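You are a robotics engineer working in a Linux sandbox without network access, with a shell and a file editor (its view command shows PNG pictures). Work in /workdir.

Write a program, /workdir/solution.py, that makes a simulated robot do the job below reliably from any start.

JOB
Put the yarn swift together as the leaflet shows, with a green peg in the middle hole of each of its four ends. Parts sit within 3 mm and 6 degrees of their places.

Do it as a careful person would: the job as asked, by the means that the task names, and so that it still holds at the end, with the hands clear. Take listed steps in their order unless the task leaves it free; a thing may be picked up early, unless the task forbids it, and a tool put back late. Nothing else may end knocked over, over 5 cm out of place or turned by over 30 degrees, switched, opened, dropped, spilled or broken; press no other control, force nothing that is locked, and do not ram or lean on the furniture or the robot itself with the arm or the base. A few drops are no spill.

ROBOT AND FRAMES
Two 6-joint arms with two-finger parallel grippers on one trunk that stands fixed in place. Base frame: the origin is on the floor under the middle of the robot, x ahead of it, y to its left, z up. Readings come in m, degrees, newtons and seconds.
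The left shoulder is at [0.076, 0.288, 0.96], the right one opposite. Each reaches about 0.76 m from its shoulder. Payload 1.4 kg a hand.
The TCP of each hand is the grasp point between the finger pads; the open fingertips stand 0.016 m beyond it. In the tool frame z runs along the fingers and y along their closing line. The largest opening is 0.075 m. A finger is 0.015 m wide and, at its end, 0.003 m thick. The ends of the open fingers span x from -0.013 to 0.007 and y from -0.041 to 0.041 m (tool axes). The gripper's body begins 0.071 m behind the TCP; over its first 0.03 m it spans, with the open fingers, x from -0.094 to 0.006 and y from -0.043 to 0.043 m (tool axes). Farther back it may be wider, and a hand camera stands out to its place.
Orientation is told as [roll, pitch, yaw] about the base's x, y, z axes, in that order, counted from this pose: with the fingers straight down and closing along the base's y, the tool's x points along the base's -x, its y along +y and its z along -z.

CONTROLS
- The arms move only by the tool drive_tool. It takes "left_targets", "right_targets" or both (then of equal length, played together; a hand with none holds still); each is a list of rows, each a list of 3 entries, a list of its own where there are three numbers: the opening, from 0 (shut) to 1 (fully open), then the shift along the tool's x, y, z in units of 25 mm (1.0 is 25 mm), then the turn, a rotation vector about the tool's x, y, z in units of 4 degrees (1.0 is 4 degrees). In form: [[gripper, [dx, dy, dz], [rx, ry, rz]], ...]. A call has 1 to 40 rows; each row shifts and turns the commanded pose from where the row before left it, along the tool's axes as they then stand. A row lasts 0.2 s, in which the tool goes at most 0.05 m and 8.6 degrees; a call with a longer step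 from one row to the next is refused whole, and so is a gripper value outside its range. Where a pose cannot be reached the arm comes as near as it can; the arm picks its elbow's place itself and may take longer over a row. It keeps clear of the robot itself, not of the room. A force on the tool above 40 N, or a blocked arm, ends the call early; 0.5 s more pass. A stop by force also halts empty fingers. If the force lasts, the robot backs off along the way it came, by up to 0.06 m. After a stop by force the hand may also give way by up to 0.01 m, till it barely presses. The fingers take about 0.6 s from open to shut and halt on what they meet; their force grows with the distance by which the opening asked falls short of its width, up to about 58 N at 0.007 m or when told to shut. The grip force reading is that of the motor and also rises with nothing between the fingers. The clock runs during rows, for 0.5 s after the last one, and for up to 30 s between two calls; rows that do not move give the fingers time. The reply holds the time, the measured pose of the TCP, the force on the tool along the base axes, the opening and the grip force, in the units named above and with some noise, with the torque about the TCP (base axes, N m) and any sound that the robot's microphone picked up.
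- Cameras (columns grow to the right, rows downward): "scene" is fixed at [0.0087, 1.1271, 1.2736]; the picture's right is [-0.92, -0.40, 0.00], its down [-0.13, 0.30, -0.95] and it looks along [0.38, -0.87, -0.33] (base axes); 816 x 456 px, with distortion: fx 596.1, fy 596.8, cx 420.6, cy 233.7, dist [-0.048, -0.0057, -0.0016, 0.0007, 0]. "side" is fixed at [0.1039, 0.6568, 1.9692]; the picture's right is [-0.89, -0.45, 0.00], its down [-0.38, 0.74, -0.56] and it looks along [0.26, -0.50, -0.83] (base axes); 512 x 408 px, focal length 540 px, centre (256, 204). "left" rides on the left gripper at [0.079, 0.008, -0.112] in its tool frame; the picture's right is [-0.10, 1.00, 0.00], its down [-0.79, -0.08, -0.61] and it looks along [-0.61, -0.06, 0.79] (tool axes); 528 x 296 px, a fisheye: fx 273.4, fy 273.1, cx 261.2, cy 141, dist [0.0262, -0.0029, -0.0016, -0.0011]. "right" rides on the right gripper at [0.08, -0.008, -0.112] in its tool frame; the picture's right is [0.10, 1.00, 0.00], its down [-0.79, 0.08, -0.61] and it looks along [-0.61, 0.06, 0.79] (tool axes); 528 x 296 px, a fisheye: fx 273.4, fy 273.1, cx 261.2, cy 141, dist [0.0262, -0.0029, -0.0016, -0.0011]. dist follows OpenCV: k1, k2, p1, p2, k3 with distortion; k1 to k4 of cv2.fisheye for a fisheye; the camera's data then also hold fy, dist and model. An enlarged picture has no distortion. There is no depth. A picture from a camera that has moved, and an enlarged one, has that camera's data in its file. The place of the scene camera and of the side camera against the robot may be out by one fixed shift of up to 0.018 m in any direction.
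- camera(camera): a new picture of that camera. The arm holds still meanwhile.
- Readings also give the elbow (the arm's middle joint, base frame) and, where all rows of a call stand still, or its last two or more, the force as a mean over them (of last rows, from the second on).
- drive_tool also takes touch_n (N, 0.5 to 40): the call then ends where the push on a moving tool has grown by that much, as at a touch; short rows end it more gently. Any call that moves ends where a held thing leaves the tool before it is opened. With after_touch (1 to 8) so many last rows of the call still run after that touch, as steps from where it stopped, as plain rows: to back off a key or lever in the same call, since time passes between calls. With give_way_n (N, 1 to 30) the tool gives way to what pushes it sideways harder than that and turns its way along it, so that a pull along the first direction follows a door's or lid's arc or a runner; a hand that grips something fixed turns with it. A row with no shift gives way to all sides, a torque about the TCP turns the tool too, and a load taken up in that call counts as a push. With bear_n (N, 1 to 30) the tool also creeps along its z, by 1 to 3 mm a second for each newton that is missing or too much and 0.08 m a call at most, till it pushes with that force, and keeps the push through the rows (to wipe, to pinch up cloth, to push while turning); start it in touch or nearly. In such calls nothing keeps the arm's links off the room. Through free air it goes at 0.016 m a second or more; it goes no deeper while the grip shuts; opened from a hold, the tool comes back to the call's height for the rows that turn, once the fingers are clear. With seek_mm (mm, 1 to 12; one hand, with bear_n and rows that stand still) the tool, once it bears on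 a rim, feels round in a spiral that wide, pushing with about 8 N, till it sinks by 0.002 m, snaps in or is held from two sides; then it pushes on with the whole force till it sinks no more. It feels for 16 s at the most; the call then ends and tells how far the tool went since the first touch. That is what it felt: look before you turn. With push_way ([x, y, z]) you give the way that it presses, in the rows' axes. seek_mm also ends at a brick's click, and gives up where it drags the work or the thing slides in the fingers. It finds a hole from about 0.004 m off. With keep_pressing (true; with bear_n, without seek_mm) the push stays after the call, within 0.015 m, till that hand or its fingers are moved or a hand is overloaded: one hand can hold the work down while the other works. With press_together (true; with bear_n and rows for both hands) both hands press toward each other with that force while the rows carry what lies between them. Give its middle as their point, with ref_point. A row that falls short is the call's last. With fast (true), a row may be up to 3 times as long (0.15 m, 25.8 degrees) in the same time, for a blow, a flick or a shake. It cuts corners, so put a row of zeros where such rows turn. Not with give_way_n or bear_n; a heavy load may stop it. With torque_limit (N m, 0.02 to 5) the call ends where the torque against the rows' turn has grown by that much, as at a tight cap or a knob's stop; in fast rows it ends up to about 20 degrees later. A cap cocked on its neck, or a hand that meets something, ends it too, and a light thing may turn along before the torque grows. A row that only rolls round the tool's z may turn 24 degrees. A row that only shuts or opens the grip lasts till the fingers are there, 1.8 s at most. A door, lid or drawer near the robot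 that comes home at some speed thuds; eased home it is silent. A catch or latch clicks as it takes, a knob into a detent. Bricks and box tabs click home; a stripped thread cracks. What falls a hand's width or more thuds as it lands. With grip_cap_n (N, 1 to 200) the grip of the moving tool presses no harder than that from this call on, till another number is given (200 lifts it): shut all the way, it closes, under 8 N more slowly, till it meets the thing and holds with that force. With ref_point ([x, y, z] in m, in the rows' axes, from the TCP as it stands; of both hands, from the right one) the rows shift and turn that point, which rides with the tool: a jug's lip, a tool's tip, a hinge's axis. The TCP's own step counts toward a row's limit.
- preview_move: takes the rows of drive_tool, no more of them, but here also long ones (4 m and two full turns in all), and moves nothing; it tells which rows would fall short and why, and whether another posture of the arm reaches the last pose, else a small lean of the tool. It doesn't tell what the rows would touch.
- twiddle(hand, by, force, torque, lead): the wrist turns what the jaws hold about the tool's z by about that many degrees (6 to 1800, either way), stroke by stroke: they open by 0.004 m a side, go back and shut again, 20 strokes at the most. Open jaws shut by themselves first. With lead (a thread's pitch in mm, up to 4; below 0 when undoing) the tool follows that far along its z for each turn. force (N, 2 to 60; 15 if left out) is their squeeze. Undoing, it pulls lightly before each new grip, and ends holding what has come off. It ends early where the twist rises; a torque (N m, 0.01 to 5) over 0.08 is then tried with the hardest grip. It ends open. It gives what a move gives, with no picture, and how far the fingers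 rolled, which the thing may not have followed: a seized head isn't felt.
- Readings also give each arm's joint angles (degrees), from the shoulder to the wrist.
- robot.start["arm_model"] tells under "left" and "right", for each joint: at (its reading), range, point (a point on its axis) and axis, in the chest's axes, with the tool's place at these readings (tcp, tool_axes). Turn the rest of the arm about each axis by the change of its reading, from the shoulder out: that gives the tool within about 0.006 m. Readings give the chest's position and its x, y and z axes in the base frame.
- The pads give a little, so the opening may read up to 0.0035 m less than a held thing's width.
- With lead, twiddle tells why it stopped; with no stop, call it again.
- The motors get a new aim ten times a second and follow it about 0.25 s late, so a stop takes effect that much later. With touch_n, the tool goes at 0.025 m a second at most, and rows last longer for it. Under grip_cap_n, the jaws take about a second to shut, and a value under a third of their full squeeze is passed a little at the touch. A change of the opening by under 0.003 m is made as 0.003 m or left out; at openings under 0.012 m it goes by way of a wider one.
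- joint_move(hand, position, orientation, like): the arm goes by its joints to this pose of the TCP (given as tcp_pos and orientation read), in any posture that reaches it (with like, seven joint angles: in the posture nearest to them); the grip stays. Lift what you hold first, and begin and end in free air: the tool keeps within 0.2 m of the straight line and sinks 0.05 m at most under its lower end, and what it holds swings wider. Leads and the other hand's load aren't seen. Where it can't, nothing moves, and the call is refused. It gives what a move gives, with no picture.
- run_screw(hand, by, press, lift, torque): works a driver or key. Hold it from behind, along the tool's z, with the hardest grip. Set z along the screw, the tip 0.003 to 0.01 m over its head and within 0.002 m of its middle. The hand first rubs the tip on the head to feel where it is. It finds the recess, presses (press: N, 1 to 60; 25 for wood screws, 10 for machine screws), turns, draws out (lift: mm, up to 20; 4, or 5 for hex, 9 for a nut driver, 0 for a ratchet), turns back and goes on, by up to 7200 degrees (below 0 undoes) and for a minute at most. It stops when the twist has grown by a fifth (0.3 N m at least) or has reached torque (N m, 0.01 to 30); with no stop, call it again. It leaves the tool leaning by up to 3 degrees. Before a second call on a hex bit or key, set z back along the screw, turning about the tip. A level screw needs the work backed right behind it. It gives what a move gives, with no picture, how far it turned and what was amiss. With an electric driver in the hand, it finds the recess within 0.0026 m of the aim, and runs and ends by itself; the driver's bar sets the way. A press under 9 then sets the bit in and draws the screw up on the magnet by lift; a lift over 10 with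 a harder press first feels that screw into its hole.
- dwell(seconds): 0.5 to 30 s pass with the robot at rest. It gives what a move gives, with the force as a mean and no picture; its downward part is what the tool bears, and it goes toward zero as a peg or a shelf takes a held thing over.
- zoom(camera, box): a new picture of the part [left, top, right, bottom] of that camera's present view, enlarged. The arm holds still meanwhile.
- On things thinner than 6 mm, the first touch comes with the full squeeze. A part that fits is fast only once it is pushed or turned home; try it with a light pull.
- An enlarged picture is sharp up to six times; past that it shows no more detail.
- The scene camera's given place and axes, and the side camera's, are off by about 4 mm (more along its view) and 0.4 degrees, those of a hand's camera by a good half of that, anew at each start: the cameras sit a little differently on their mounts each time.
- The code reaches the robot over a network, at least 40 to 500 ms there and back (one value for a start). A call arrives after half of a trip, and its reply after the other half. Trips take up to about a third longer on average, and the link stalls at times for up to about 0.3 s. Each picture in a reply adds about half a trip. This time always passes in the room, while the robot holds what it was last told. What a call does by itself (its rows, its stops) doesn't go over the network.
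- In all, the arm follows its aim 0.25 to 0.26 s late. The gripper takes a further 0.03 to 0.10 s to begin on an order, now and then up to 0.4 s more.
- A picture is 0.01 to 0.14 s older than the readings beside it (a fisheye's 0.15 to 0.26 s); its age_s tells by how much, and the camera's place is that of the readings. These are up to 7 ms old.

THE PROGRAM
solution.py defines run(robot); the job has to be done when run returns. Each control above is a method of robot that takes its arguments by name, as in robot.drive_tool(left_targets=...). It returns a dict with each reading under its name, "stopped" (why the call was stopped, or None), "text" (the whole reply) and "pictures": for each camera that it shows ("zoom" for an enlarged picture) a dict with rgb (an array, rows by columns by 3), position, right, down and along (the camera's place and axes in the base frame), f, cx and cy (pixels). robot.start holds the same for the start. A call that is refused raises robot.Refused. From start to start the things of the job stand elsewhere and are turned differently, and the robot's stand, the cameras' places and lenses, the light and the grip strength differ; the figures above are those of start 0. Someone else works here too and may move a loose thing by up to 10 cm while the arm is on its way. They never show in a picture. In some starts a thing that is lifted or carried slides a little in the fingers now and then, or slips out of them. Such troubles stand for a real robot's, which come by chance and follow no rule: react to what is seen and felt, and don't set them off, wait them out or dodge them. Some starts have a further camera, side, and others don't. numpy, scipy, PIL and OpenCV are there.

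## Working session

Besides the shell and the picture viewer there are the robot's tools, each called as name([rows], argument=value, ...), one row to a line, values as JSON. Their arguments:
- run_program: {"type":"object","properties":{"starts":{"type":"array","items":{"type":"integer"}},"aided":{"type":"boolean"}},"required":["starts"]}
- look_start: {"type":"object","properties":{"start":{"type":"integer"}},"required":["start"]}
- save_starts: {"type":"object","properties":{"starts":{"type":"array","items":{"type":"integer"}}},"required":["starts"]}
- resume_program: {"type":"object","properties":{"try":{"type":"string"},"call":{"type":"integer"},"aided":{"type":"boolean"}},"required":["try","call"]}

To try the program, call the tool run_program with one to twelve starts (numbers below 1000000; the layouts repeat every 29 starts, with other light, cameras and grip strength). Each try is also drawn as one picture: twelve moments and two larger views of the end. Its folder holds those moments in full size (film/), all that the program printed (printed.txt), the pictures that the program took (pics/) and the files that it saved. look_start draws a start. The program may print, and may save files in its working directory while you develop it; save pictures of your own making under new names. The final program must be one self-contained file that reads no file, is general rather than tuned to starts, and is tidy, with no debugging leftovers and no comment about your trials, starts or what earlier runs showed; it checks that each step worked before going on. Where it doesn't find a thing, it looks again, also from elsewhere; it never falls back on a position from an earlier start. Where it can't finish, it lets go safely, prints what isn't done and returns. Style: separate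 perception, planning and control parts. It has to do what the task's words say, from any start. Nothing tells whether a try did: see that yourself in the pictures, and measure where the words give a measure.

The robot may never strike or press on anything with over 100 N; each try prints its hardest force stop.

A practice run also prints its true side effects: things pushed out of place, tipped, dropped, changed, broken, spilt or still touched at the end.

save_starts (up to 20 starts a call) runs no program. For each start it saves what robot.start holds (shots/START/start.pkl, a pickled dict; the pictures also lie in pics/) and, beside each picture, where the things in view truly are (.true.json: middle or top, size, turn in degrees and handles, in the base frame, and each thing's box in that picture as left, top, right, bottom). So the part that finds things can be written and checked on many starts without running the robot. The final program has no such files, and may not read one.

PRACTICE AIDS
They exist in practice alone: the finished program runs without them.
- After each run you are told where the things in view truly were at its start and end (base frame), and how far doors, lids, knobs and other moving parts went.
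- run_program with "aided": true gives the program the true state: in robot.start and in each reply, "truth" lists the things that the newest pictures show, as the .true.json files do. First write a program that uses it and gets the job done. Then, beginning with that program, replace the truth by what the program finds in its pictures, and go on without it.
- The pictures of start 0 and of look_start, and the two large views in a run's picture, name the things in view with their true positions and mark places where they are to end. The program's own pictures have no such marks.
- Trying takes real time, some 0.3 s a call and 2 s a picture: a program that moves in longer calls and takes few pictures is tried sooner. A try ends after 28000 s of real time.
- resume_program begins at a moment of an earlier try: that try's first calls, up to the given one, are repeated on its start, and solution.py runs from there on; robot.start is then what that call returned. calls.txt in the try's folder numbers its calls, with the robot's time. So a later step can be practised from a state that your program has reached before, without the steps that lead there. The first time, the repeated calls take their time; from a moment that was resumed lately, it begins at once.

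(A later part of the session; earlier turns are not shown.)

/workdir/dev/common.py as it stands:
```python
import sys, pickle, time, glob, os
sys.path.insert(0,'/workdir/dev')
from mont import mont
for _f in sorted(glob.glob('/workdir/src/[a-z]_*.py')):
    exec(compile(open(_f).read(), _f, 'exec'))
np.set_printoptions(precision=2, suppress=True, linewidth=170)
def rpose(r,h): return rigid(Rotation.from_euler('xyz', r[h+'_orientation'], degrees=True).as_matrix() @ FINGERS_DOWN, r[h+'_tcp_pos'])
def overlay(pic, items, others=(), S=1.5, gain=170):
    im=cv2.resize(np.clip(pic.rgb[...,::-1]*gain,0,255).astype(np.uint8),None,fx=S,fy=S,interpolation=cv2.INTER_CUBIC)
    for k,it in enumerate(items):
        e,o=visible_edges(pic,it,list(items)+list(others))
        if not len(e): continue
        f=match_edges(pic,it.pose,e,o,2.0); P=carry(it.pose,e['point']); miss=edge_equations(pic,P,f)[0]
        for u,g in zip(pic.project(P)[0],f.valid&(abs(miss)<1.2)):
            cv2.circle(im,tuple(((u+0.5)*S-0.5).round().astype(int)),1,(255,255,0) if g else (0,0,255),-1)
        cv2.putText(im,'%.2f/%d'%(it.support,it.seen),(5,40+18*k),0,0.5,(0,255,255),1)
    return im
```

```bash
cd /workdir; sed -n 1,420p src/b_perception.py
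```

```text
# ======================================================================================
# Perception
# ======================================================================================

GRIPPER_GREY = 0.25     # the fingers' brightness where the table's is 1
SURE_SUPPORT, FARTHEST_VIEW = 0.76, 0.85    # what it takes to believe in a thing at first sight
NEAR_VIEW = 0.55        # from within which a thing's place is told well
MAP_STEP = 0.002
MAP_X, MAP_Y = np.arange(0.15, 0.95, MAP_STEP), np.arange(-0.75, 0.75, MAP_STEP)


def ramp(values, zero, one):
    return np.clip((values - zero) / (one - zero), 0, 1)


def likeness(rgb, colour):
    """How much each white-balanced pixel looks like the colour class, from 0 to 1."""
    logs = np.log(np.maximum(rgb, 0) + 0.01)
    red, blue, light = logs[..., 0] - logs[..., 1], logs[..., 2] - logs[..., 1], rgb[..., 1]
    if colour == WOOD:
        return ramp(blue, -0.1, -0.25) * ramp(red, -0.1, 0.03) * ramp(red + 0.35 * blue, 0.2, 0.12) \
            * ramp(light, 0.2, 0.35)
    if colour == DARK:
        return ramp(red, 0.05, 0.18) * ramp(red + 0.35 * blue, 0.04, 0.11) * ramp(light, 0.8, 0.55)
    if colour == GREEN:
        return ramp(red, -0.15, -0.35) * ramp(blue, -0.03, -0.15)
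    if colour == SHADED:
        return np.maximum(likeness(rgb, GREEN), ramp(light, 0.34, 0.24))
    if colour == SLATE:
        return ramp(blue - red, -0.2, -0.05) * ramp(red, -0.35, -0.2) * ramp(light, 0.8, 0.6)
    grey = ramp(np.hypot(red, blue), 0.22, 0.12)
    return grey * ramp(light, 0.25, 0.5) if colour == WHITE else grey * ramp(light, 1.0, 0.5)


def likenesses(rgb, colours):
    """The likeness of each column of pixels to its own colour class."""
    like = np.zeros(rgb.shape[:2])
    for colour in set(colours):
        like[:, colours == colour] = likeness(rgb[:, colours == colour], colour)
    return like


def whiteness(rgb):
    """Like the white class, but only where it is well lit."""
    return likeness(rgb, WHITE) * ramp(rgb[..., 1], 0.55, 0.9)


def camera_pose(shot):
    axes = np.array([shot["right"], shot["down"], shot["along"]]).T
    left, _, right = np.linalg.svd(axes)
    return rigid(left @ right, shot["position"])


class Picture:
    """An enlarged, distortion-free picture of a hand camera, placed in the room."""

    def __init__(self, shot, mount, tool, doubt, opening, gains=None):
        self.tool, self.pose, self.doubt = tool, tool @ mount, doubt
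        self.focal, self.centre = shot["f"], np.array([shot["cx"], shot["cy"]]) - 0.5
        raw = cv2.GaussianBlur(shot["rgb"].astype(np.float32), (0, 0), 0.6)
        self.size = np.array(raw.shape[1::-1])
        gripper = np.zeros(raw.shape[:2], np.uint8)
        for hull in gripper_hulls(opening):
            outline = np.clip(self.project(carry(tool, hull))[0], -1e5, 1e5)
            cv2.fillConvexPoly(gripper, cv2.convexHull(outline.round().astype(np.int32)), 1)
        self.gains = self._white_balance(raw, gripper) if gains is None else gains
        self.rgb = raw * self.gains
        margin = 2 * int(0.012 * self.focal) + 1
        self.clear = 1.0 - cv2.dilate(gripper, np.ones((margin, margin), np.uint8)).astype(np.float32)

    @staticmethod
    def _white_balance(raw, gripper):
        """Gains that make the grey fingers neutral and the brightest wide grey surface 1."""
        fingers = raw[cv2.erode(gripper, np.ones((25, 25), np.uint8)) > 0]
        fingers = fingers[fingers[:, 1] <= np.percentile(fingers[:, 1], 70)]
        gains = GRIPPER_GREY / np.median(fingers, axis=0)
        seen = (raw * gains)[(gripper == 0) & (whiteness(raw * gains) > 0.5)]
        if len(seen) > 0.1 * gripper.size:
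            gains = gains / np.percentile(seen[:, 1], 70)
        return gains.astype(np.float32)

    @property
    def eye(self):
        return self.pose[:3, 3]

    def moved(self, motion):
        other = copy.copy(self)
        other.tool, other.pose = motion @ self.tool, motion @ self.pose
        return other

    def project(self, points):
        """Pixels and depths of points of the room."""
        local = (points - self.eye) @ self.pose[:3, :3]
        depth = local[..., 2]
        return local[..., :2] / np.maximum(depth, 0.005)[..., None] * self.focal + self.centre, depth

    def remoteness(self, point):
        """How far a point seems to shift over the table for each radian that the camera errs."""
        sight = self.eye - point
        return np.linalg.norm(sight) / max(unit(sight)[2], 0.4)

    def sample(self, image, pixels):
        pixels = pixels.astype(np.float32)
        return cv2.remap(image, pixels[..., 0], pixels[..., 1], cv2.INTER_LINEAR)

    def shows(self, points, border=2.0):
        pixels, depth = self.project(points)
        inside = (depth > 0.02) & np.all((pixels > border) & (pixels < self.size - 1 - border), axis=-1)
        return inside & (self.sample(self.clear, pixels[None])[0] > 0.99)

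    def from_above(self, image, height):
        """The image laid on the level plane at this height, and where the plane is in view."""
        x, y = np.meshgrid(MAP_X, MAP_Y, indexing="ij")
        pixels, depth = self.project(np.stack([x, y, np.full_like(x, height)], axis=-1))
        seen = (self.sample(self.clear, pixels) > 0.99) & (depth > 0.02)
        return self.sample(image.astype(np.float32), pixels), seen.astype(np.float32)


@dataclass
class Item:
    """A part at a pose; spread tells how far it may be from there."""
    shape: Shape
    pose: np.ndarray
    spread: np.ndarray = field(default_factory=lambda: spread(5, 3, 2, 4))
    held: bool = False
    pivot: np.ndarray = field(default_factory=lambda: np.zeros(3))  # the point that it would turn about
    support: float = 0.0    # the share of its outline that the picture bears out
    merit: float = 0.0      # edge points borne out around its middle, less those that are not
    seen: int = 0           # outline points in view
    remoteness: float = 0.0     # of the view that it was seen in
    leaning: np.ndarray = None  # the further step, in its own axes, that the picture alone asks for
    doubt: np.ndarray = None    # the covariance of that step

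    @property
    def place(self):
        return self.pose[:3, 3]

    @property
    def reach(self):
        """How far from the item's edges to look for those of the picture."""
        if self.held:
            return 1.6 * self.spread[2]
        return np.clip(1.6 * self.spread[1], 0.004, 0.03 if self.shape is BOARD else 0.014 if self.shape.boxes else 0.01)

    @property
    def found(self):
        return self.seen >= 25 and self.support >= 0.55

    def moved(self, motion):
        return replace(self, pose=motion @ self.pose)


def nearest_gap(points, things):
    return min([item.shape.distance(carry(inverse(item.pose), points)).min() for item in things], default=1.0)


def visible_edges(picture, item, scene):
    """The item's edge samples that the picture should show, with a flag for outline edges."""
    eye = carry(inverse(item.pose), picture.eye)
    edges = item.shape.outline(eye)
    sight = unit(eye - edges["point"])
    one, other = (edges["face"] * sight).sum(axis=1), (edges["other_face"] * sight).sum(axis=1)
    painted = np.isin(edges["colour"], (GREEN, SHADED))
    top = painted & (edges["face"][:, 2] > 0.99)
    # Seen at a flat angle, a peg's top mirrors what lies behind it, so the paint seems to end at the near rim.
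    mirrors = top & (one > 0.08) & (one < np.where(edges["colour"] == SHADED, 0.28, 0.44))
    one[mirrors], edges["colour"][mirrors] = -1.0, GREEN
    outline = (one * other < 0) & ~edges["hole"]
    steep = (np.minimum(one, other) > 0.28) & (top | ~painted)
    keep = np.where(edges["hole"], one > 0.15, outline | steep)
    keep &= picture.shows(carry(item.pose, edges["point"]))
    edges, outline = edges[keep], outline[keep]
    lifted = edges["point"] + 0.0002 * (edges["face"] + edges["other_face"])
    lifted[edges["hole"]] += 0.002 * edges["face"][edges["hole"]]
    lifted[(edges["colour"] == GREEN) & (lifted[:, 2] < 0.006), 2] = 0.006     # a peg's shoulder never sinks into its seat
    keep = np.ones(len(edges), bool)
    for body in scene:
        local = inverse(body.pose)
        keep &= ~body.shape.hides(carry(local @ item.pose, lifted), carry(local, picture.eye))
    return edges[keep], outline[keep]


def edge_frames(picture, pose, edges):
    """Each edge sample's pixel, its direction there, and the outward direction across it."""
    points, rotation = carry(pose, edges["point"]), pose[:3, :3]
    pixels = picture.project(points)[0]
    along = unit(picture.project(points + 1e-4 * edges["tangent"] @ rotation.T)[0] - pixels)
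    outward = np.where(edges["hole"][:, None], edges["other_face"], edges["face"] + edges["other_face"])
    lean = picture.project(points + 1e-4 * outward @ rotation.T)[0] - pixels
    across = along[:, ::-1] * (1, -1)
    return pixels, along, across * np.where((across * lean).sum(axis=1) < 0, -1, 1)[:, None]


def slide(picture, items, scene, reach=0.024):
    """How well the items' outlines show at best, and the motion over the table that brings them there."""
    samples = []
    for item in items:
        edges, outline = visible_edges(picture, item, scene)
        edges = edges[(outline | edges["hole"]) & (edges["colour"] == item.shape.colour)]
        samples.append((edges, carry(item.pose, edges["point"]), edge_frames(picture, item.pose, edges)[2]))
    edges, points, across = (np.concatenate(part) for part in zip(*samples))
    if len(edges) < 10:
        return 0.0, np.eye(4)
    edges, points, across = (part[::1 + len(part) // 120] for part in (edges, points, across))
    steps = np.arange(-reach, reach + 0.001, 0.002)
    shifts = np.array(list(itertools.product(steps, steps, [0.0])))
    best = (-1.0, None)
    for yaw in np.arange(-6, 6.1, 1.5) if items[0].shape.boxes else [0.0]:
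        turned = swayed(items[0].place, np.radians([0, 0, 0, 0, 0, yaw]))
        pixels = picture.project(carry(turned, points) + shifts[:, None])[0]
        inner, outer = (picture.sample(picture.rgb, pixels + way * across) for way in (-2.5, 2.5))
        lighter = inner.mean(axis=2) - outer.mean(axis=2)
        contrast = np.linalg.norm(inner - outer, axis=2) / (0.15 + np.minimum(inner, outer).mean(axis=2))
        kind = np.where(edges["hole"], lighter > 0, 1.3 - likenesses(outer, edges["colour"]))
        score = np.sqrt(np.minimum(contrast, 0.4)) * kind * likenesses(inner, edges["colour"])
        score = (score * picture.sample(picture.clear, pixels)).mean(axis=1)
        score *= 1 - 0.15 * np.linalg.norm(shifts, axis=1) / reach - 0.01 * abs(yaw)
        if score.max() > best[0]:
            best = score.max(), shift(*shifts[score.argmax()]) @ turned
    return best


@dataclass
class Match:
    """Edge samples of a part, each with the picture's edge that was found for it."""
    edges: np.ndarray
    outline: np.ndarray     # whether the sample is on the part's outline
    targets: np.ndarray     # pixels
    across: np.ndarray
    valid: np.ndarray
    likeness: np.ndarray    # of the pixels on the part's side
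    contrast: np.ndarray


def match_edges(picture, pose, edges, outline, reach):
    """For each edge sample, the best fitting image edge within reach pixels across it."""
    pixels, along, across = edge_frames(picture, pose, edges)
    steps = np.arange(-reach - 2, reach + 2.01, 0.5)
    track = pixels[:, None] + steps[:, None] * across[:, None]
    colours = sum(picture.sample(picture.rgb, track + side * along[:, None]) for side in (-1, 0, 1)) / 3
    clear = picture.sample(picture.clear, track) > 0.99
    like = likenesses(colours.swapaxes(0, 1), edges["colour"]).T
    slope = np.linalg.norm(colours[:, 2:] - colours[:, :-2], axis=2)[:, 2:-2]
    light = colours.mean(axis=2)
    inner, outer = like[:, :-8], like[:, 8:]
    darker = light[:, :-8] - light[:, 8:]
    kind = np.where(outline[:, None], 1.15 - outer, 0.3)
    kind[(outline & (edges["colour"] == SHADED))[:, None] & (outer > 0.5)] = 0.0
    kind = np.where(edges["hole"][:, None], darker > 0, kind) * (inner + 0.05)
    here = slope[:, 1:-1]
    contrast = here / (0.15 + np.minimum(light[:, :-8], light[:, 8:]))
    peak = (here >= slope[:, :-2]) & (here >= slope[:, 2:]) & (contrast > 0.035) & clear[:, 4:-4]
    score = peak * np.sqrt(contrast) * kind * np.exp(-(steps[4:-4] / reach)**2)
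    best, rows = score.argmax(axis=1), np.arange(len(edges))
    before, at, after = (slope[rows, best + k] for k in range(3))
    offset = steps[best + 4] + 0.25 * (before - after) / np.minimum(before - 2 * at + after, -1e-9)
    valid = (score[rows, best] > 0) & (abs(offset) < reach + 1)
    targets = pixels + np.where(valid, offset, 0)[:, None] * across
    return Match(edges, outline, targets, across, valid, inner[rows, best], contrast[rows, best])


def edge_equations(picture, points, match):
    """Pixel misses, and how they change as each point moves through the room."""
    (pixels, depth), targets, across = picture.project(points), match.targets, match.across
    slant = (pixels - picture.centre) / picture.focal
    gradient = np.c_[across, -(across * slant).sum(axis=1)] * (picture.focal / depth)[:, None]
    return ((pixels - targets) * across).sum(axis=1), gradient @ picture.pose[:3, :3].T


def lever(pose, points, gradient):
    return np.c_[gradient @ pose[:3, :3], np.cross(points - pose[:3, 3], gradient) @ pose[:3, :3]]


def shared_errors(match, points):
    """Ways in which many edge samples err alike, one to a column, each at its usual size in pixels.

    Blur and shadow shift whole edges, above all those on the table, and a peg's flats alter its girth.
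    """
    edges = match.edges
    kinds = edges["kind"][:, None] == np.unique(edges["kind"])
    on_table = points[:, 2] < TABLE + 0.002
    girth = (edges["colour"] == GREEN) & (abs(edges["tangent"][:, 2]) > 0.9)
    return np.c_[kinds * np.where(on_table, 0.6, 0.25)[:, None], 0.25 * match.outline, girth]


def fit(picture, items, others=()):
    """Moves the camera and the items, each within its doubt, until their edges match.

    Others only hide things. Returns the corrected picture and the moved items.
    """
    prior = block_diag(np.linalg.inv(picture.doubt), *[np.diag(item.spread**-2) for item in items])
    state = np.zeros(len(prior))

    def placed():
        sway = swayed(picture.tool[:3, 3], state[:6])
        return picture.moved(sway), [
            replace(item, pose=(sway if item.held else np.eye(4)) @ item.pose @ swayed(item.pivot, own),
                    support=0.0, seen=0)
            for item, own in zip(items, state[6:].reshape(-1, 6))]

    widest = np.array([item.reach * picture.focal / np.linalg.norm(item.place - picture.eye)
                       for item in items]).clip(3, 40)
    for radii in np.round(np.vstack([widest, np.geomspace(widest, 2, 6), np.full(len(items), 2)])):
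        view, current = placed()
        matches, evidence = {}, {}
        for k, item in enumerate(current):
            edges, outline = visible_edges(view, item, current + list(others))
            if len(edges):
                matches[k] = match_edges(view, item.pose, edges, outline, radii[k])
        for _ in range(3):
            normal, pull = prior.copy(), -prior @ state
            for k, match in matches.items():
                points = carry(current[k].pose, match.edges["point"])
                miss, gradient = edge_equations(view, points, match)
                rows = np.c_[lever(shift(*view.tool[:3, 3]), points, gradient) * (0 if items[k].held else -1),
                             lever(current[k].pose @ shift(*items[k].pivot), points, gradient)]
                scale = max(0.5, radii[k] / 4)
                weight = match.valid / (1 + (miss / scale)**2)**1.5 / (4 * scale**2)
                shared = shared_errors(match, points)
                felt = shared.T * weight
                weighted = rows.T * weight - (felt @ rows).T @ np.linalg.solve(felt @ shared + np.eye(len(felt)), felt)
                columns = np.r_[:6, 6 * k + 6:6 * k + 12]
                normal[np.ix_(columns, columns)] += weighted @ rows
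                pull[columns] -= weighted @ miss
                evidence[k] = weighted[6:] @ rows[:, 6:], -weighted[6:] @ miss
            state = state + np.linalg.solve(normal, pull)
            view, current = placed()
    view.doubt = np.linalg.inv(normal)[:6, :6]
    for k, (information, pull) in evidence.items():
        current[k].doubt = np.linalg.inv(information + np.diag(spread(50, 50, 30, 30)**-2))
        current[k].leaning = current[k].doubt @ pull
        judge(view, current[k], matches[k])
    return view, current


def judge(picture, item, match):
    """Notes how well the picture bears the item out, by its weaker kind of edges."""
    edges = match.edges
    near = match.valid & (abs(edge_equations(picture, carry(item.pose, edges["point"]), match)[0]) < 1.2)
    coloured = match.likeness > 0.25
    good = near & (coloured | (match.contrast > 0.12) | (edges["colour"] == STEEL))
    telling = match.outline | edges["hole"]
    lengthwise = abs(edges["tangent"][:, np.subtract(*item.shape.bounds()).argmin()]) > 0.9999
    shares = [good[group].mean() for group in (telling & lengthwise, telling & ~lengthwise) if group.sum() >= 8]
    item.support = (0.7 * min(shares, default=0.0) + 0.3 * max(shares, default=0.0)) \
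        * ramp((good & coloured).sum() / max(good.sum(), 1), 0.05, 0.3)
    item.seen = int(telling.sum())
    item.remoteness = picture.remoteness(item.place)
    middle = abs(edges["point"][:, 0]) < 0.021
    item.merit = (good & middle).sum() - 2.0 * (telling & middle & ~good).sum()


def peaks(score, threshold, gap, count):
    """Map cells of the best scores, at least gap apart."""
    score, found = score.copy(), []
    while len(found) < count and score.max() > threshold:
        i, j = np.unravel_index(score.argmax(), score.shape)
        found.append((i, j))
        cv2.circle(score, (int(j), int(i)), int(gap / MAP_STEP), -1.0, -1)
    return found


def spot_slabs(picture, like, length, width, height, count=4):
    """Level poses at which a rectangle of this likeness and size may lie, best first."""
    like, seen = picture.from_above(like, height)
    evidence = cv2.resize((2 * like - 1) * seen, None, fx=0.5, fy=0.5, interpolation=cv2.INTER_AREA)
    rows, columns = evidence.shape
    side = int(np.hypot(rows, columns)) + 1
    inner = [int(size / MAP_STEP / 4) * 2 + 1 for size in (length, width)]
    outer = [inner[0] + 10, inner[1] + 6]
    best, best_yaw = np.full(evidence.shape, -1, np.float32), np.zeros(evidence.shape)
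    for yaw in range(-90, 90, 3):
        warp = cv2.getRotationMatrix2D((columns / 2, rows / 2), -yaw, 1)
        warp[:, 2] += (side / 2 - columns / 2, side / 2 - rows / 2)
        turned = cv2.warpAffine(evidence, warp, (side, side))
        core, whole = (cv2.boxFilter(turned, -1, tuple(size[::-1]), normalize=False) for size in (inner, outer))
        ring = np.prod(outer) - np.prod(inner)
        score = 0.6 * core / np.prod(inner) - 0.4 * (whole - core) / ring
        score = cv2.warpAffine(score, warp, (columns, rows), flags=cv2.INTER_LINEAR | cv2.WARP_INVERSE_MAP)
        best_yaw[score > best], best = yaw, np.maximum(score, best)
    best = cv2.resize(best, None, fx=2, fy=2, interpolation=cv2.INTER_CUBIC)
    return [level(MAP_X[i], MAP_Y[j], height, best_yaw[i // 2, j // 2])
            for i, j in peaks(best, 0.35, max(0.03, width), count)]


def spot_discs(picture, height, count=4):
    """Level poses at which a white ring with a dark hole may lie, best first."""
    light, seen = picture.from_above(np.log(picture.rgb[..., 1] + 0.05), height)
    white = picture.from_above(whiteness(picture.rgb), height)[0]
    radius = np.hypot(*np.mgrid[-18:19, -18:19]) * MAP_STEP

    def mean(image, near, far):
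        kernel = ((radius >= near) & (radius <= far)).astype(np.float32)
        return cv2.filter2D(image, -1, kernel / kernel.sum())

    face = mean(light, 0.009, 0.019)
    blotchy = np.sqrt(np.maximum(mean(light**2, 0.009, 0.019) - face**2, 0))
    score = np.minimum(face - mean(light, 0, 0.003), 0.5) + np.minimum(face - mean(light, 0.027, 0.034), 0.3)
    score = (score - 3 * blotchy) * (mean(white * seen, 0.009, 0.019) > 0.8) * seen
    return [level(MAP_X[i], MAP_Y[j], height) for i, j in peaks(score, 0.12, 0.03, count)]


def spot_pegs(picture, height, count=6):
    """Poses at which a peg may stand with its shoulder at this height, best first."""
    green = likeness(picture.rgb, GREEN)

    def layer(z):
        like, seen = picture.from_above(green, height + z)
        return cv2.blur((2 * like - 1) * seen, (5, 5))

    body = np.mean([layer(z) for z in np.linspace(0.005, PEG_LENGTH - 0.005, 6)], axis=0)
    ends = np.mean([layer(z) for z in (-0.022, -0.014, PEG_LENGTH + 0.014)], axis=0)
    return [level(MAP_X[i], MAP_Y[j], height) for i, j in peaks(0.7 * body - 0.3 * ends, 0.55, 0.04, count)]


def spot(picture, shape):
    """Guesses at where things of this shape are in the picture."""
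    if shape is BOARD:
        like = np.max([likeness(picture.rgb, colour) for colour in (SLATE, WOOD, DARK, GREEN)], axis=0)
        return [Item(shape, pose, spread(100, 1, 0.3, 15))
```

```bash
cd /workdir; sed -n 420,811p src/b_perception.py
```

```text
        return [Item(shape, pose, spread(100, 1, 0.3, 15))
                for pose in spot_slabs(picture, like, *BOARD_SIZE[:2], TABLE + BOARD_SIZE[2], count=3)]
    if shape is DISC:
        return [Item(shape, raised(pose, -DISC_HEIGHT / 2), spread(100, 4, 4, 0.01))
                for pose in spot_discs(picture, TABLE + 0.016)]
    if shape is SEATED_PEG:
        return [Item(shape, pose, spread(100, 1, 1, 0.01))
                for height in (SOCKET_TOP, 2 * BAR_HEIGHT + DISC_HEIGHT) for pose in spot_pegs(picture, TABLE + height)]
    if shape is PEG:
        poses = spot_slabs(picture, likeness(picture.rgb, GREEN), PEG_LENGTH, 2 * PEG_RADIUS, TABLE + 0.011)
        return [Item(shape, pose @ turn("z", yaw) @ LYING @ shift(z=-PEG_LENGTH / 2), spread((5, 100), 100, (10, 4), 0.01))
                for pose in poses for yaw in (0, 180)]
    length = 2 * shape.bounds()[1][0]
    return [Item(shape, raised(pose, -0.005), spread(100, 8, (0.5, 2), 15))
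            for pose in spot_slabs(picture, likeness(picture.rgb, shape.colour), length, BAR_WIDTH, TABLE + 0.022)]


PEGS = ("first peg", "second peg", "third peg", "fourth peg")
BOARDS = ("one board", "other board")
FEET, ARMS = ("base", "cross foot"), ("lower arm", "upper arm")
STAND = (*FEET, "disc")
SHAPES = {**dict.fromkeys(BOARDS, BOARD), "base": BASE, "cross foot": FOOT, "lower arm": LOWER_ARM,
          "upper arm": UPPER_ARM_BAR, **dict.fromkeys(PEGS, SEATED_PEG), "disc": DISC}
TWINS = {BASE: FOOT, FOOT: BASE, LOWER_ARM: UPPER_ARM_BAR, UPPER_ARM_BAR: LOWER_ARM}


class Scene:
    """Where the things were last seen."""

    def __init__(self):
        self.things = {}
        self.lost = {}      # where things were last known to be before they went missing
        self.built = {}     # the parts of the swift so far, each with its place on the base
        self.swift = None   # the base's pose, as all the parts on its pin tell it
        self.spin = 0.0     # how far the arms have turned on the pin
        self.sockets = []   # those that pegs were taken from
        self.other_hand = []    # the hand that is not at work, while it is near the swift

    def besides(self, *names):
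        return [item for name, item in self.things.items() if name not in names] + self.sockets + self.other_hand

    def boards(self):
        return [self.things[name] for name in BOARDS if name in self.things]

    def obstacles(self, *names):
        """The things but these, and the room that the seated pegs would sweep if the arms turned."""
        pegs = [self.place_of(name) for name in PEGS if name in self.built]
        sweep = [Item(PEGS_SWEEP, level(*self.swift[:2, 3], pose[2, 3])) for pose in pegs[:1]]
        return self.besides(*names) + sweep

    def place_of(self, name):
        return self.swift @ turn("z", 0.0 if name in STAND else self.spin) @ self.built[name]

    def slopes(self):
        """For each arm on the pin, the way in which it rises and how steeply."""
        return {name: self.things[name].pose[:3, 0] * self.things[name].pose[2, 0] for name in ARMS if name in self.built}

    def expected(self, name):
        """The thing as remembered; set exactly level if it seems to rest as it should."""
        item = self.things[name]
        if item.held:
            return item
        if item.shape is PEG:
            return Item(PEG, item.pose, spread((2, 5), 5, (4, 2), 0.01))
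        x, y, z = item.place
        on_board = nearest_gap([(x, y, TABLE + 0.003)], self.boards()) < 0
        if item.shape is BOARD:
            rest, lean = TABLE + BOARD_SIZE[2], 0.4
        elif item.shape is DISC:
            rest, lean = TABLE + on_board * BOARD_SIZE[2] + DISC_HEIGHT / 2, 0.3
        elif item.shape.boxes:
            rest, lean = TABLE + on_board * RAIL_TOP + BAR_HEIGHT / 2, 0.1
        else:
            rest, lean = TABLE + SOCKET_TOP, 1.2
        yaw = 3 if item.shape.boxes else 0.01
        if name in self.built:
            rocks = name not in STAND and "upper arm" in self.built
            return Item(item.shape, self.place_of(name), spread(3, 0.4, max(lean, 1.0 * rocks), yaw))
        if lean_of(item.pose) < 2.5 and z < rest + 0.004 + 0.01 * item.remoteness:
            return Item(item.shape, level(x, y, rest, yaw_of(item.pose)), spread(5, 0.4, lean, yaw))
        return Item(item.shape, item.pose, spread(5, 3, (1, 2) if item.shape.boxes else 3, yaw))

    def update(self, items, unsure=()):
        """Remembers the items; hidden parts of the swift follow those that were seen."""
        self.things.update(items)
        on_pin = {name: items[name] for name in self.built if name in items and name not in (*PEGS, *unsure)}
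        if not on_pin:
            return

        def turned(names):
            turns = [wrap(yaw_of(on_pin[name].pose) - yaw_of(self.place_of(name)), 180)
                     for name in names if name in on_pin]
            return np.mean(turns) if turns else 0.0

        weights = [item.pose[:2, :2] @ np.linalg.inv(item.doubt)[:2, :2] @ item.pose[:2, :2].T
                   for item in on_pin.values()]
        centre = np.linalg.solve(sum(weights), sum(w @ item.place[:2] for w, item in zip(weights, on_pin.values())))
        self.swift = level(*centre, self.swift[2, 3], yaw_of(self.swift) + turned(FEET))
        self.spin += turned(ARMS)
        self.arrange(set(self.built) - set(items))

    def settle(self, name):
        self.things[name] = replace(self.things[name], pose=self.expected(name).pose)

    def reorient(self, name, spin):
        """Turns a part's frame about its axis, by an angle that leaves the part looking the same."""
        self.things[name] = replace(self.things[name], pose=self.things[name].pose @ turn("z", spin))
        if name in self.built:
            self.built[name] = self.built[name] @ turn("z", spin)

    def arrange(self, names):
        for name in names:
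            self.things[name] = replace(self.things[name], pose=self.place_of(name))


class Reckoning:
    """A Kalman filter over both arms' errors and the things' places (x, y and yaw).

    A thing seen from two postures shows how the arm errs, and that in turn corrects the places
    of all the things that this arm has seen.
    """
    ARM_DOUBT = np.array([0.5, 0.8, 0.8, 4, 2, 4, 2.5, 2.5, 2.5, 25, 25, 25, 1, 1, 2, 0.3, 0.2, 0.2])
    TIP_DOUBT = 0.004       # the readings are much truer in position than in orientation
    PLANAR = [0, 1, 5]
    UNKNOWN, RESTLESS = spread(100, 0, 0, 30)[PLANAR], spread(0.7, 0, 0, 0.3)[PLANAR]

    def __init__(self, arms, scene):
        self.arms, self.scene = arms, scene
        self.joints = {arm.side: np.zeros(6) for arm in arms}
        blocks = {arm.side: self._arm_doubt(arm) for arm in arms}
        blocks.update(dict.fromkeys(SHAPES, np.diag(self.UNKNOWN**2)))
        self.covariance = block_diag(*blocks.values())
        ends = np.cumsum([len(block) for block in blocks.values()])
        self.slots = {name: np.arange(end - len(blocks[name]), end) for name, end in zip(blocks, ends)}

    def _arm_doubt(self, arm):
        doubt = np.diag(self.ARM_DOUBT**2)
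        slope = arm.sensitivity(shift(*ARM_ROOT[arm.side] + (0.38, 0, -0.1)) @ pointing(10))[:3]
        gain = doubt @ slope.T @ np.linalg.inv(slope @ doubt @ slope.T + self.TIP_DOUBT**2 * np.eye(3))
        return doubt - gain @ slope @ doubt

    def _fade(self, slots, kept, sizes):
        self.covariance[slots] *= kept
        self.covariance[:, slots] *= kept
        self.covariance[slots, slots] += np.square(sizes)

    def forget(self, name):
        self._fade(self.slots[name], 0.0, self.UNKNOWN)

    def expect(self, arm, read):
        """The tool's likely true pose at a new reading, and the covariance of that."""
        joints, slots = joints_of(arm.side, read)[0], self.slots[arm.side]
        kept = 0.98 * np.exp(-np.linalg.norm(joints - self.joints[arm.side]) / 60)
        sway = self.ARM_DOUBT[arm.SWAY] * (1 + (arm.joint_errors(read)[2] / 12)**2)
        self._fade(slots[arm.SWAY], kept, sway * np.sqrt(1 - kept**2))
        arm.errors[arm.SWAY] *= kept
        self.joints[arm.side] = joints
        slope = arm.sensitivity(read)
        doubt = slope @ self.covariance[np.ix_(slots, slots)] @ slope.T
        return arm.true_pose(read), doubt + np.diag(spread(0.1, 0.1, 0.01, 0.01)**2)

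    def learn(self, arm, read, tool, items, guesses):
        """Takes in items as a picture with the tool at this pose shows them, and as they were expected."""
        guesses = dict(guesses)
        for name, item in sorted(items.items(), key=lambda pair: pair[1].remoteness):
            built = name in self.scene.built
            if item.held or item.shape is PEG or built and name in PEGS:
                continue
            mark = "base" if built else name
            self._fade(self.slots[mark], 1.0, self.RESTLESS)
            for moved in (False, True):
                if moved:
                    self.forget(mark)
                seen = item.moved(arm.true_pose(read) @ inverse(tool))
                change = self._update(*self._surprise(arm, read, mark, seen, guesses[name], built and name in ARMS))
                if change is not None:
                    self._apply(change, guesses)
                    break

    def _surprise(self, arm, read, mark, seen, guess, spins):
        """How the thing as seen differs from the guess: the difference, its slope and its noise."""
        axes = block_diag(seen.pose[:3, :3], seen.pose[:3, :3])
        loose = guess.spread.copy()
        loose[self.PLANAR] = 0.0005, 0.0005, 0.003 if seen.shape.boxes and not spins else 1.0
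        lever = np.eye(6)
        lever[:3, 3:] = np.cross(np.eye(3), seen.place - arm.true_pose(read)[:3, 3]).T
        slope = np.zeros((6, len(self.covariance)))
        slope[:, self.slots[arm.side]] = -lever @ arm.sensitivity(read)
        slope[self.PLANAR, self.slots[mark]] = 1.0
        return (sway_between(guess.pose, seen.pose) + axes @ seen.leaning, slope,
                axes @ (seen.doubt + np.diag(loose**2)) @ axes.T)

    def _update(self, surprise, slope, noise):
        """The change that explains the surprise, or None if that is beyond belief."""
        weight = np.linalg.inv(slope @ self.covariance @ slope.T + noise)
        if surprise @ weight @ surprise > 25:
            return None
        gain = self.covariance @ slope.T @ weight
        self.covariance -= gain @ slope @ self.covariance
        self.covariance = (self.covariance + self.covariance.T) / 2
        return gain @ surprise

    def _apply(self, change, guesses):
        def motion(mark, pivot):
            x, y, yaw = change[self.slots[mark]]
            return swayed(pivot, (x, y, 0, 0, 0, yaw))

        scene = self.scene
        for arm in self.arms:
            arm.errors += change[self.slots[arm.side]]
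        swift = motion("base", scene.swift[:3, 3]) if scene.built else None
        for things in (scene.things, guesses):
            for name, item in things.items():
                things[name] = item.moved(swift if name in scene.built else motion(name, item.place))
        if scene.built:
            scene.swift = swift @ scene.swift


class Sighting:
    """What one picture shows: the items found in it, and its camera as corrected by them."""

    def __init__(self, picture, scene):
        self.picture, self.scene, self.items = picture, scene, {}

    def _cover(self, names):
        things = {**self.scene.things, **self.items}
        return [item for name, item in things.items() if name not in names and item.shape is not BOARD] + self.scene.other_hand

    def _accept(self, picture, items):
        motion = picture.pose @ inverse(self.picture.pose)
        self.items = {**{name: item.moved(motion) for name, item in self.items.items()}, **items}
        self.picture = picture

    def in_view(self, item):
        return self.picture.shows(carry(item.pose, item.shape.edges["point"])).mean()

    def recognise(self, guesses, unsure=()):
        """Confirms the guesses; if they fit poorly, tries whether the camera is lower or higher than told."""
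        resting = [name for name, item in guesses.items() if not item.held and name not in unsure
                   and self.in_view(item) > (0.1 if name in self.scene.built else 0.5)]
        best, most = None, -np.inf
        for lift in (0.0, -0.006, 0.006):
            trial, motion = copy.copy(self), shift(z=lift)
            trial.picture = self.picture.moved(motion)
            trial.confirm({name: item.moved(motion) if item.held else item for name, item in guesses.items()}, unsure)
            found = [trial.items[name] for name in resting if name in trial.items]
            evidence = sum(item.seen * (item.support - 0.5) for item in found)
            if evidence > 1.15 * most + 10:
                best, most = trial, evidence
                if not resting or evidence > 0.38 * sum(item.seen for item in found):
                    break
        self.picture, self.items = best.picture, best.items

    def confirm(self, guesses, unsure=()):
        """Fits the guesses together and keeps those that the picture bears out."""
        guesses = {name: item for name, item in guesses.items() if self.in_view(item) > 0.1}
        swift = [name for name in self.scene.built if name in guesses]
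        loose = [[name] for name, item in guesses.items()
                 if name not in swift and not item.held and item.shape is not BOARD]
        guesses.update({name: self._better_hold(name, item) for name, item in guesses.items() if item.held})
        for group in [swift] * bool(swift) + loose:
            others = self._cover(guesses) + [item for name, item in guesses.items() if name not in group]
            guesses.update(zip(group, self._better_start([guesses[name] for name in group], others)))
        for name in set(unsure) & set(guesses):
            guess, others = guesses[name], self._cover(guesses) + [guesses[other] for other in guesses if other != name]
            wide = replace(guess, spread=guess.spread * (3, 3, 2, 2, 2, 2))
            starts = [wide.moved(shift(z=height)) for height in (0.0, 0.006, 0.012)]
            guesses[name] = self._best_of(guess, starts, others)
        while guesses:
            picture, items = fit(self.picture, list(guesses.values()), self._cover(guesses))
            found = {name: item for name, item in zip(guesses, items) if item.found}
            if len(found) == len(guesses):
                return self._accept(picture, found)
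            guesses = {name: guesses[name] for name in found}

    def _better_start(self, guesses, others):
        """The guesses as they are, or shifted over the table together if that fits better."""
        motion = slide(self.picture, guesses, guesses + others)[1]
        slid = [guess.moved(motion) for guess in guesses]
        distance, angle = apart(guesses[0].pose, slid[0].pose)
        if distance < 0.003 and angle < 1:
            return guesses

        def borne_out(start):
            items = fit(self.picture, start, others)[1]
            return sum(item.support * item.seen for item in items) / (10 + sum(item.seen for item in items))

        return max(guesses, slid, key=borne_out)

    def _better_hold(self, name, guess):
        """The guess at a held part, allowing for it to have pivoted, slid or been centred between the fingers."""
        tool, others = self.picture.tool, self._cover([name])
        loose = replace(guess, spread=guess.spread * (2, 2, 4, 2, 2, 2))
        starts = [loose.moved(shift(z=-sink) @ tool @ turn("y", pivot) @ inverse(tool))
                  for pivot in (0, 4, -4, 8, -8, 13, -13, 19, -19, 26, -26) for sink in (0.0, 0.006, 0.012)]
        starts[1:1] = [loose.moved(shift(*aside * tool[:3, 1])) for aside in (0.0025, -0.0025, 0.005, -0.005)]
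        return self._best_of(guess, starts, others)

    def _best_of(self, guess, starts, others):
        """The guess, at the pose of the first fit that is well borne out, or else of the best nearby."""
        def worth(item):
            distance, angle = apart(guess.pose, item.pose)
            return item.found * (item.support - 5 * distance - 0.003 * angle) * np.sqrt(item.seen)

        best = guess
        for count, start in enumerate([guess, *starts]):
            best = max(best, fit(self.picture, [start], others)[1][0], key=worth)
            if best.support > max(0.78, 0.94 - 0.08 * count):
                break
        return replace(guess, pose=best.pose)

    def find_swift(self):
        """Puts the scene's swift where the picture shows it, however it was shifted or its arms spun."""
        scene = self.scene
        stand, rotor = ([name for name in scene.built if (name in STAND) == low] for low in (True, False))

        def best_motion(names, centres, widest, reach):
            items, pivot = [scene.expected(name) for name in names], scene.swift[:3, 3]
            trials = []
            for centre, yaw in itertools.product(centres, np.arange(-widest, widest + 1, 12)):
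                jump = swayed(pivot, (*centre[:2] - pivot[:2], 0, 0, 0, np.radians(yaw)))
                moved = [item.moved(jump) for item in items]
                score, motion = slide(self.picture, moved, moved + self._cover(names), reach)
                trials.append((score * (1 - abs(yaw) / 900), motion @ jump))
            return max(trials, key=lambda trial: trial[0])[1]

        top = scene.things[(rotor or stand)[0]]
        likely = spot_slabs(self.picture, likeness(self.picture.rgb, top.shape.colour),
                            2 * top.shape.bounds()[1][0], BAR_WIDTH, top.place[2] + BAR_HEIGHT / 2)
        centres = [pose[:3, 3] for pose in [scene.swift, *likely]
                   if np.linalg.norm((pose - scene.swift)[:2, 3]) < 0.16
                   and all(np.linalg.norm(pose[:2, 3] - item.place[:2]) > 0.03 for item in self._cover(scene.built)
                           if not item.held)]
        scene.swift = best_motion(rotor or stand, centres, 180 if set(rotor) & set(PEGS) else 84, 0.012) @ scene.swift
        scene.arrange(scene.built)
        if rotor:
            scene.swift, scene.spin = scene.swift @ turn("z", scene.spin), 0.0
            yaw = yaw_of(best_motion(stand, [scene.swift[:3, 3]], 84, 0.002))
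            scene.swift, scene.spin = scene.swift @ turn("z", yaw), -yaw
            scene.arrange(scene.built)

    def is_twin(self, name, item):
        """Whether the middle of this bar looks more like that of its look-alike."""
        if item.shape not in TWINS:
            return False
        twin = Item(TWINS[item.shape], item.pose, spread(1, 1, 0.3, 0.3))
        own = replace(twin, shape=item.shape)
        merits = [fit(self.picture, [guess], self._cover([name]))[1][0].merit for guess in (own, twin)]
        return merits[1] >= merits[0]

    def in_line(self, first, second):
        """Whether one of two things hides the other's middle."""
        return any(front.shape.hides(carry(inverse(front.pose) @ back.pose, [np.mean(back.shape.bounds(), axis=0)]),
                                     carry(inverse(front.pose), self.picture.eye))[0]
                   for front, back in ((first, second), (second, first)))

    def _tilts(self):
        """The picture with its camera as told and, while that is in much doubt, tilted either way."""
        sizes, axes = np.linalg.eigh(self.picture.doubt[3:5, 3:5])
        step = np.r_[0, 0, 0, np.sqrt(sizes[-1]) * axes[:, -1], 0]
        counts = (0, 1, -1, 2, -2) if sizes[-1] > np.radians(2)**2 else (0,)
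        return [self.picture.moved(swayed(self.picture.tool[:3, 3], count * step)) for count in counts]

    def discover(self, name):
        """Searches the whole picture for a thing; returns whether it is there."""
        shape = SHAPES[name]
        best = (SURE_SUPPORT - 0.1 * (shape is DISC), None)     # the disc is as light as the table
        taken = [item for other, item in {**self.scene.things, **self.items}.items()
                 if other != name and item.shape.colour == shape.colour]
        gap = 0.15 if shape is BOARD else 0.025 if shape.boxes else 0.05
        for picture in self._tilts():
            for guess in spot(picture, shape) + (spot(picture, PEG) if name in self.scene.lost and name in PEGS else []):
                trial = copy.copy(self)
                trial._accept(picture, {})
                if picture.remoteness(guess.place) > FARTHEST_VIEW or trial.in_view(guess) < 0.4 \
                        or any(np.linalg.norm(guess.place[:2] - other.place[:2]) < gap for other in taken):
                    continue
                trial.confirm({name: guess})
                item = trial.items.get(name)
                if trial.picture is not picture and item.support > best[0] and trial._plainly_shows(name, taken):
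                    best = item.support, trial
            if best[0] > 0.92:
                break
        if best[1]:
            self.picture, self.items = best[1].picture, best[1].items
        return bool(best[1])

    def _plainly_shows(self, name, alike):
        """Whether enough of a thing is in view to tell it from its look-alikes."""
        item = self.items[name]
        return self.in_view(item) > (0.5 if item.shape is BOARD else 0.7) and self.picture.shows(item.place[None])[0] \
            and not any(self.in_line(item, other) for other in alike) and not self.is_twin(name, item)
```

```bash
cd /workdir/dev; cat t87.py; cat relook.py | head -80
```

```text
"""sequential replay of a peg's looks from before the grip to the hover; height error against the truth"""
from relook import *
from multiprocessing import Pool
H=[o for o in pickle.load(open('hover.pkl','rb')) if '050_start87' not in o[0]]
if sys.argv[1:]: H=[o for o in H if any(a in o[0] for a in sys.argv[1:])]
def one(o):
    R=Run(o[0]); b,L=R.builder(o[1]); name,side=b.load.name,b.hand.side; seq=[]
    for n in sorted((k for k in R.looks if 0<k<=o[1] and k in R.files),reverse=True):
        b,L=R.builder(n)
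        if b.hand.side!=side: continue
        seq.insert(0,n)
        if not b.load: break
    b,seen,fits,q=R.look(seq[0]); pre=b.scene.things[name]; sup=[pre.support if name in seen else 0]
    r=R.calls[seq[0]][2]; b.hand._note(r); cam=inverse(b.hand.pose@b.hand.mount)@pre.pose; first=cam; nf=0
    for n in seq[1:]:
        b,L=R.builder(n); b.load.pose=b.hand.mount@cam
        seen=b.look(*L['args'],**L['kw']); cam=inverse(b.hand.mount)@b.load.pose
        sup.append(b.scene.things[name].support if name in seen else 0)
    it=b.scene.things[name]; above=1000*(it.place[2]-b.scene.swift[2,3])-39
    return o[0][-12:],o[1],above-o[2],lean_of(it.pose),o[3],lean_of(b.load.plan.grip.tool),apart(first,cam)[1],sup
with Pool(2) as P: res=P.map(one,H)
d=np.array([r[2] for r in res]); T=np.array([r[5] for r in res]).round()
print(len(d),'mean %.2f sd %.2f'%(d.mean(),d.std()),np.percentile(d,[0,1,5,25,50,75,95,99,100]).round(1),'lean err',np.mean([abs(r[3]-r[4]) for r in res]).round(2))
for t in np.unique(T): print(t,(T==t).sum(),'%.2f %.2f'%(d[T==t].mean(),d[T==t].std()),'sup pre/first/last',np.array([[r[7][0],r[7][1],r[7][-1]] for r in res])[T==t].mean(0).round(2))
for r in res:
    if abs(r[2]-np.median(d))>1.6 or min(r[7])<0.7: print('%s %d err%.1f lean%.1f/%d t%.0f jump%.1f'%r[:7],np.round(r[7],2))
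"""relook.py RUN call[:fit] ... : repeats these looks with the present source from the recorded state; overlays them"""
from common import *
def folder_of(a): return a if os.path.isdir(a) else sorted(glob.glob(f'/workdir/runs/*_start{a}'))[-1]
class Run:
    def __init__(s,folder):
        s.folder=folder; D=pickle.load(open(folder+'/rec.pkl','rb')); s.start,s.calls,s.looks=D['start'],D['calls'],D['looks']
        files=sorted(glob.glob(folder+'/pics/*_zoom.png'),key=lambda f:int(os.path.basename(f).split('_')[0]))
        s.files=dict(zip([n+1 for n,c in enumerate(s.calls) if c[0]=='zoom'][::-1],files[::-1]))
    def zoom(s,**k):
        r=dict(s.calls[s.n-1][2]); r['pictures']={'zoom':dict(r['pictures']['zoom'],rgb=cv2.imread(s.files[s.n])[...,::-1])}; return r
    def builder(s,n):
        import io,zlib
        s.n=n
        class U(pickle.Unpickler):
            def persistent_load(u,k): return s if k=='robot' else globals()[k]
        b,a,k,step=U(io.BytesIO(zlib.decompress(s.looks[n]))).load()
        vars(b.scene).setdefault('other_hand',getattr(b.scene,'helper',[]))
        return b,dict(args=a,kw=k,step=step)
    def look(s,n,**over):
        """(builder, seen, fits, picture)"""
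        b,L=s.builder(n); G=fit.__globals__; inner=G['fit']; fits=[]; pics=[]
        def spy(picture,items,others=()):
            r=inner(picture,items,others); fits.append((picture,items,others,r)); return r
        G['fit']=spy; take=b.hand.picture; b.hand.picture=lambda *a:(pics.append(take(*a)),pics[0])[1]
        try: seen=b.look(*L['args'],**{**L['kw'],**over})
        finally: G['fit']=inner
        return b,seen,fits,pics[0].moved(b.hand.pose@inverse(pics[0].tool))
    def truth(s,n): return s.calls[n-1][2].get('truth') or []
if __name__=='__main__':
    ims=[]; R=None
    for a in sys.argv[1:]:
        if a.startswith('s') or a.startswith('runs'): R=Run(folder_of(a[1:] if a[0]=='s' else a)); continue
        n=int(a.split(':')[0]); b,seen,fits,q=R.look(n)
        print(n,sorted(seen),len(fits),' | '.join(' '.join('%.2f/%d'%(i.support,i.seen) for i in f[3][1]) for f in fits[-6:]))
        if ':' in a:
            p,items,others,(q,res)=fits[int(a.split(':')[1])]; im=overlay(q,res,others,S=1)
        else: im=overlay(q,[b.scene.things[k] for k in seen],[v for k,v in b.scene.things.items() if k not in seen and v.shape is not BOARD],S=1)
        cv2.putText(im,a,(5,18),0,0.6,(0,255,0),2); ims.append(im)
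    mont(ims,'/workdir/dev/m1.png',min(3,len(ims)))
```

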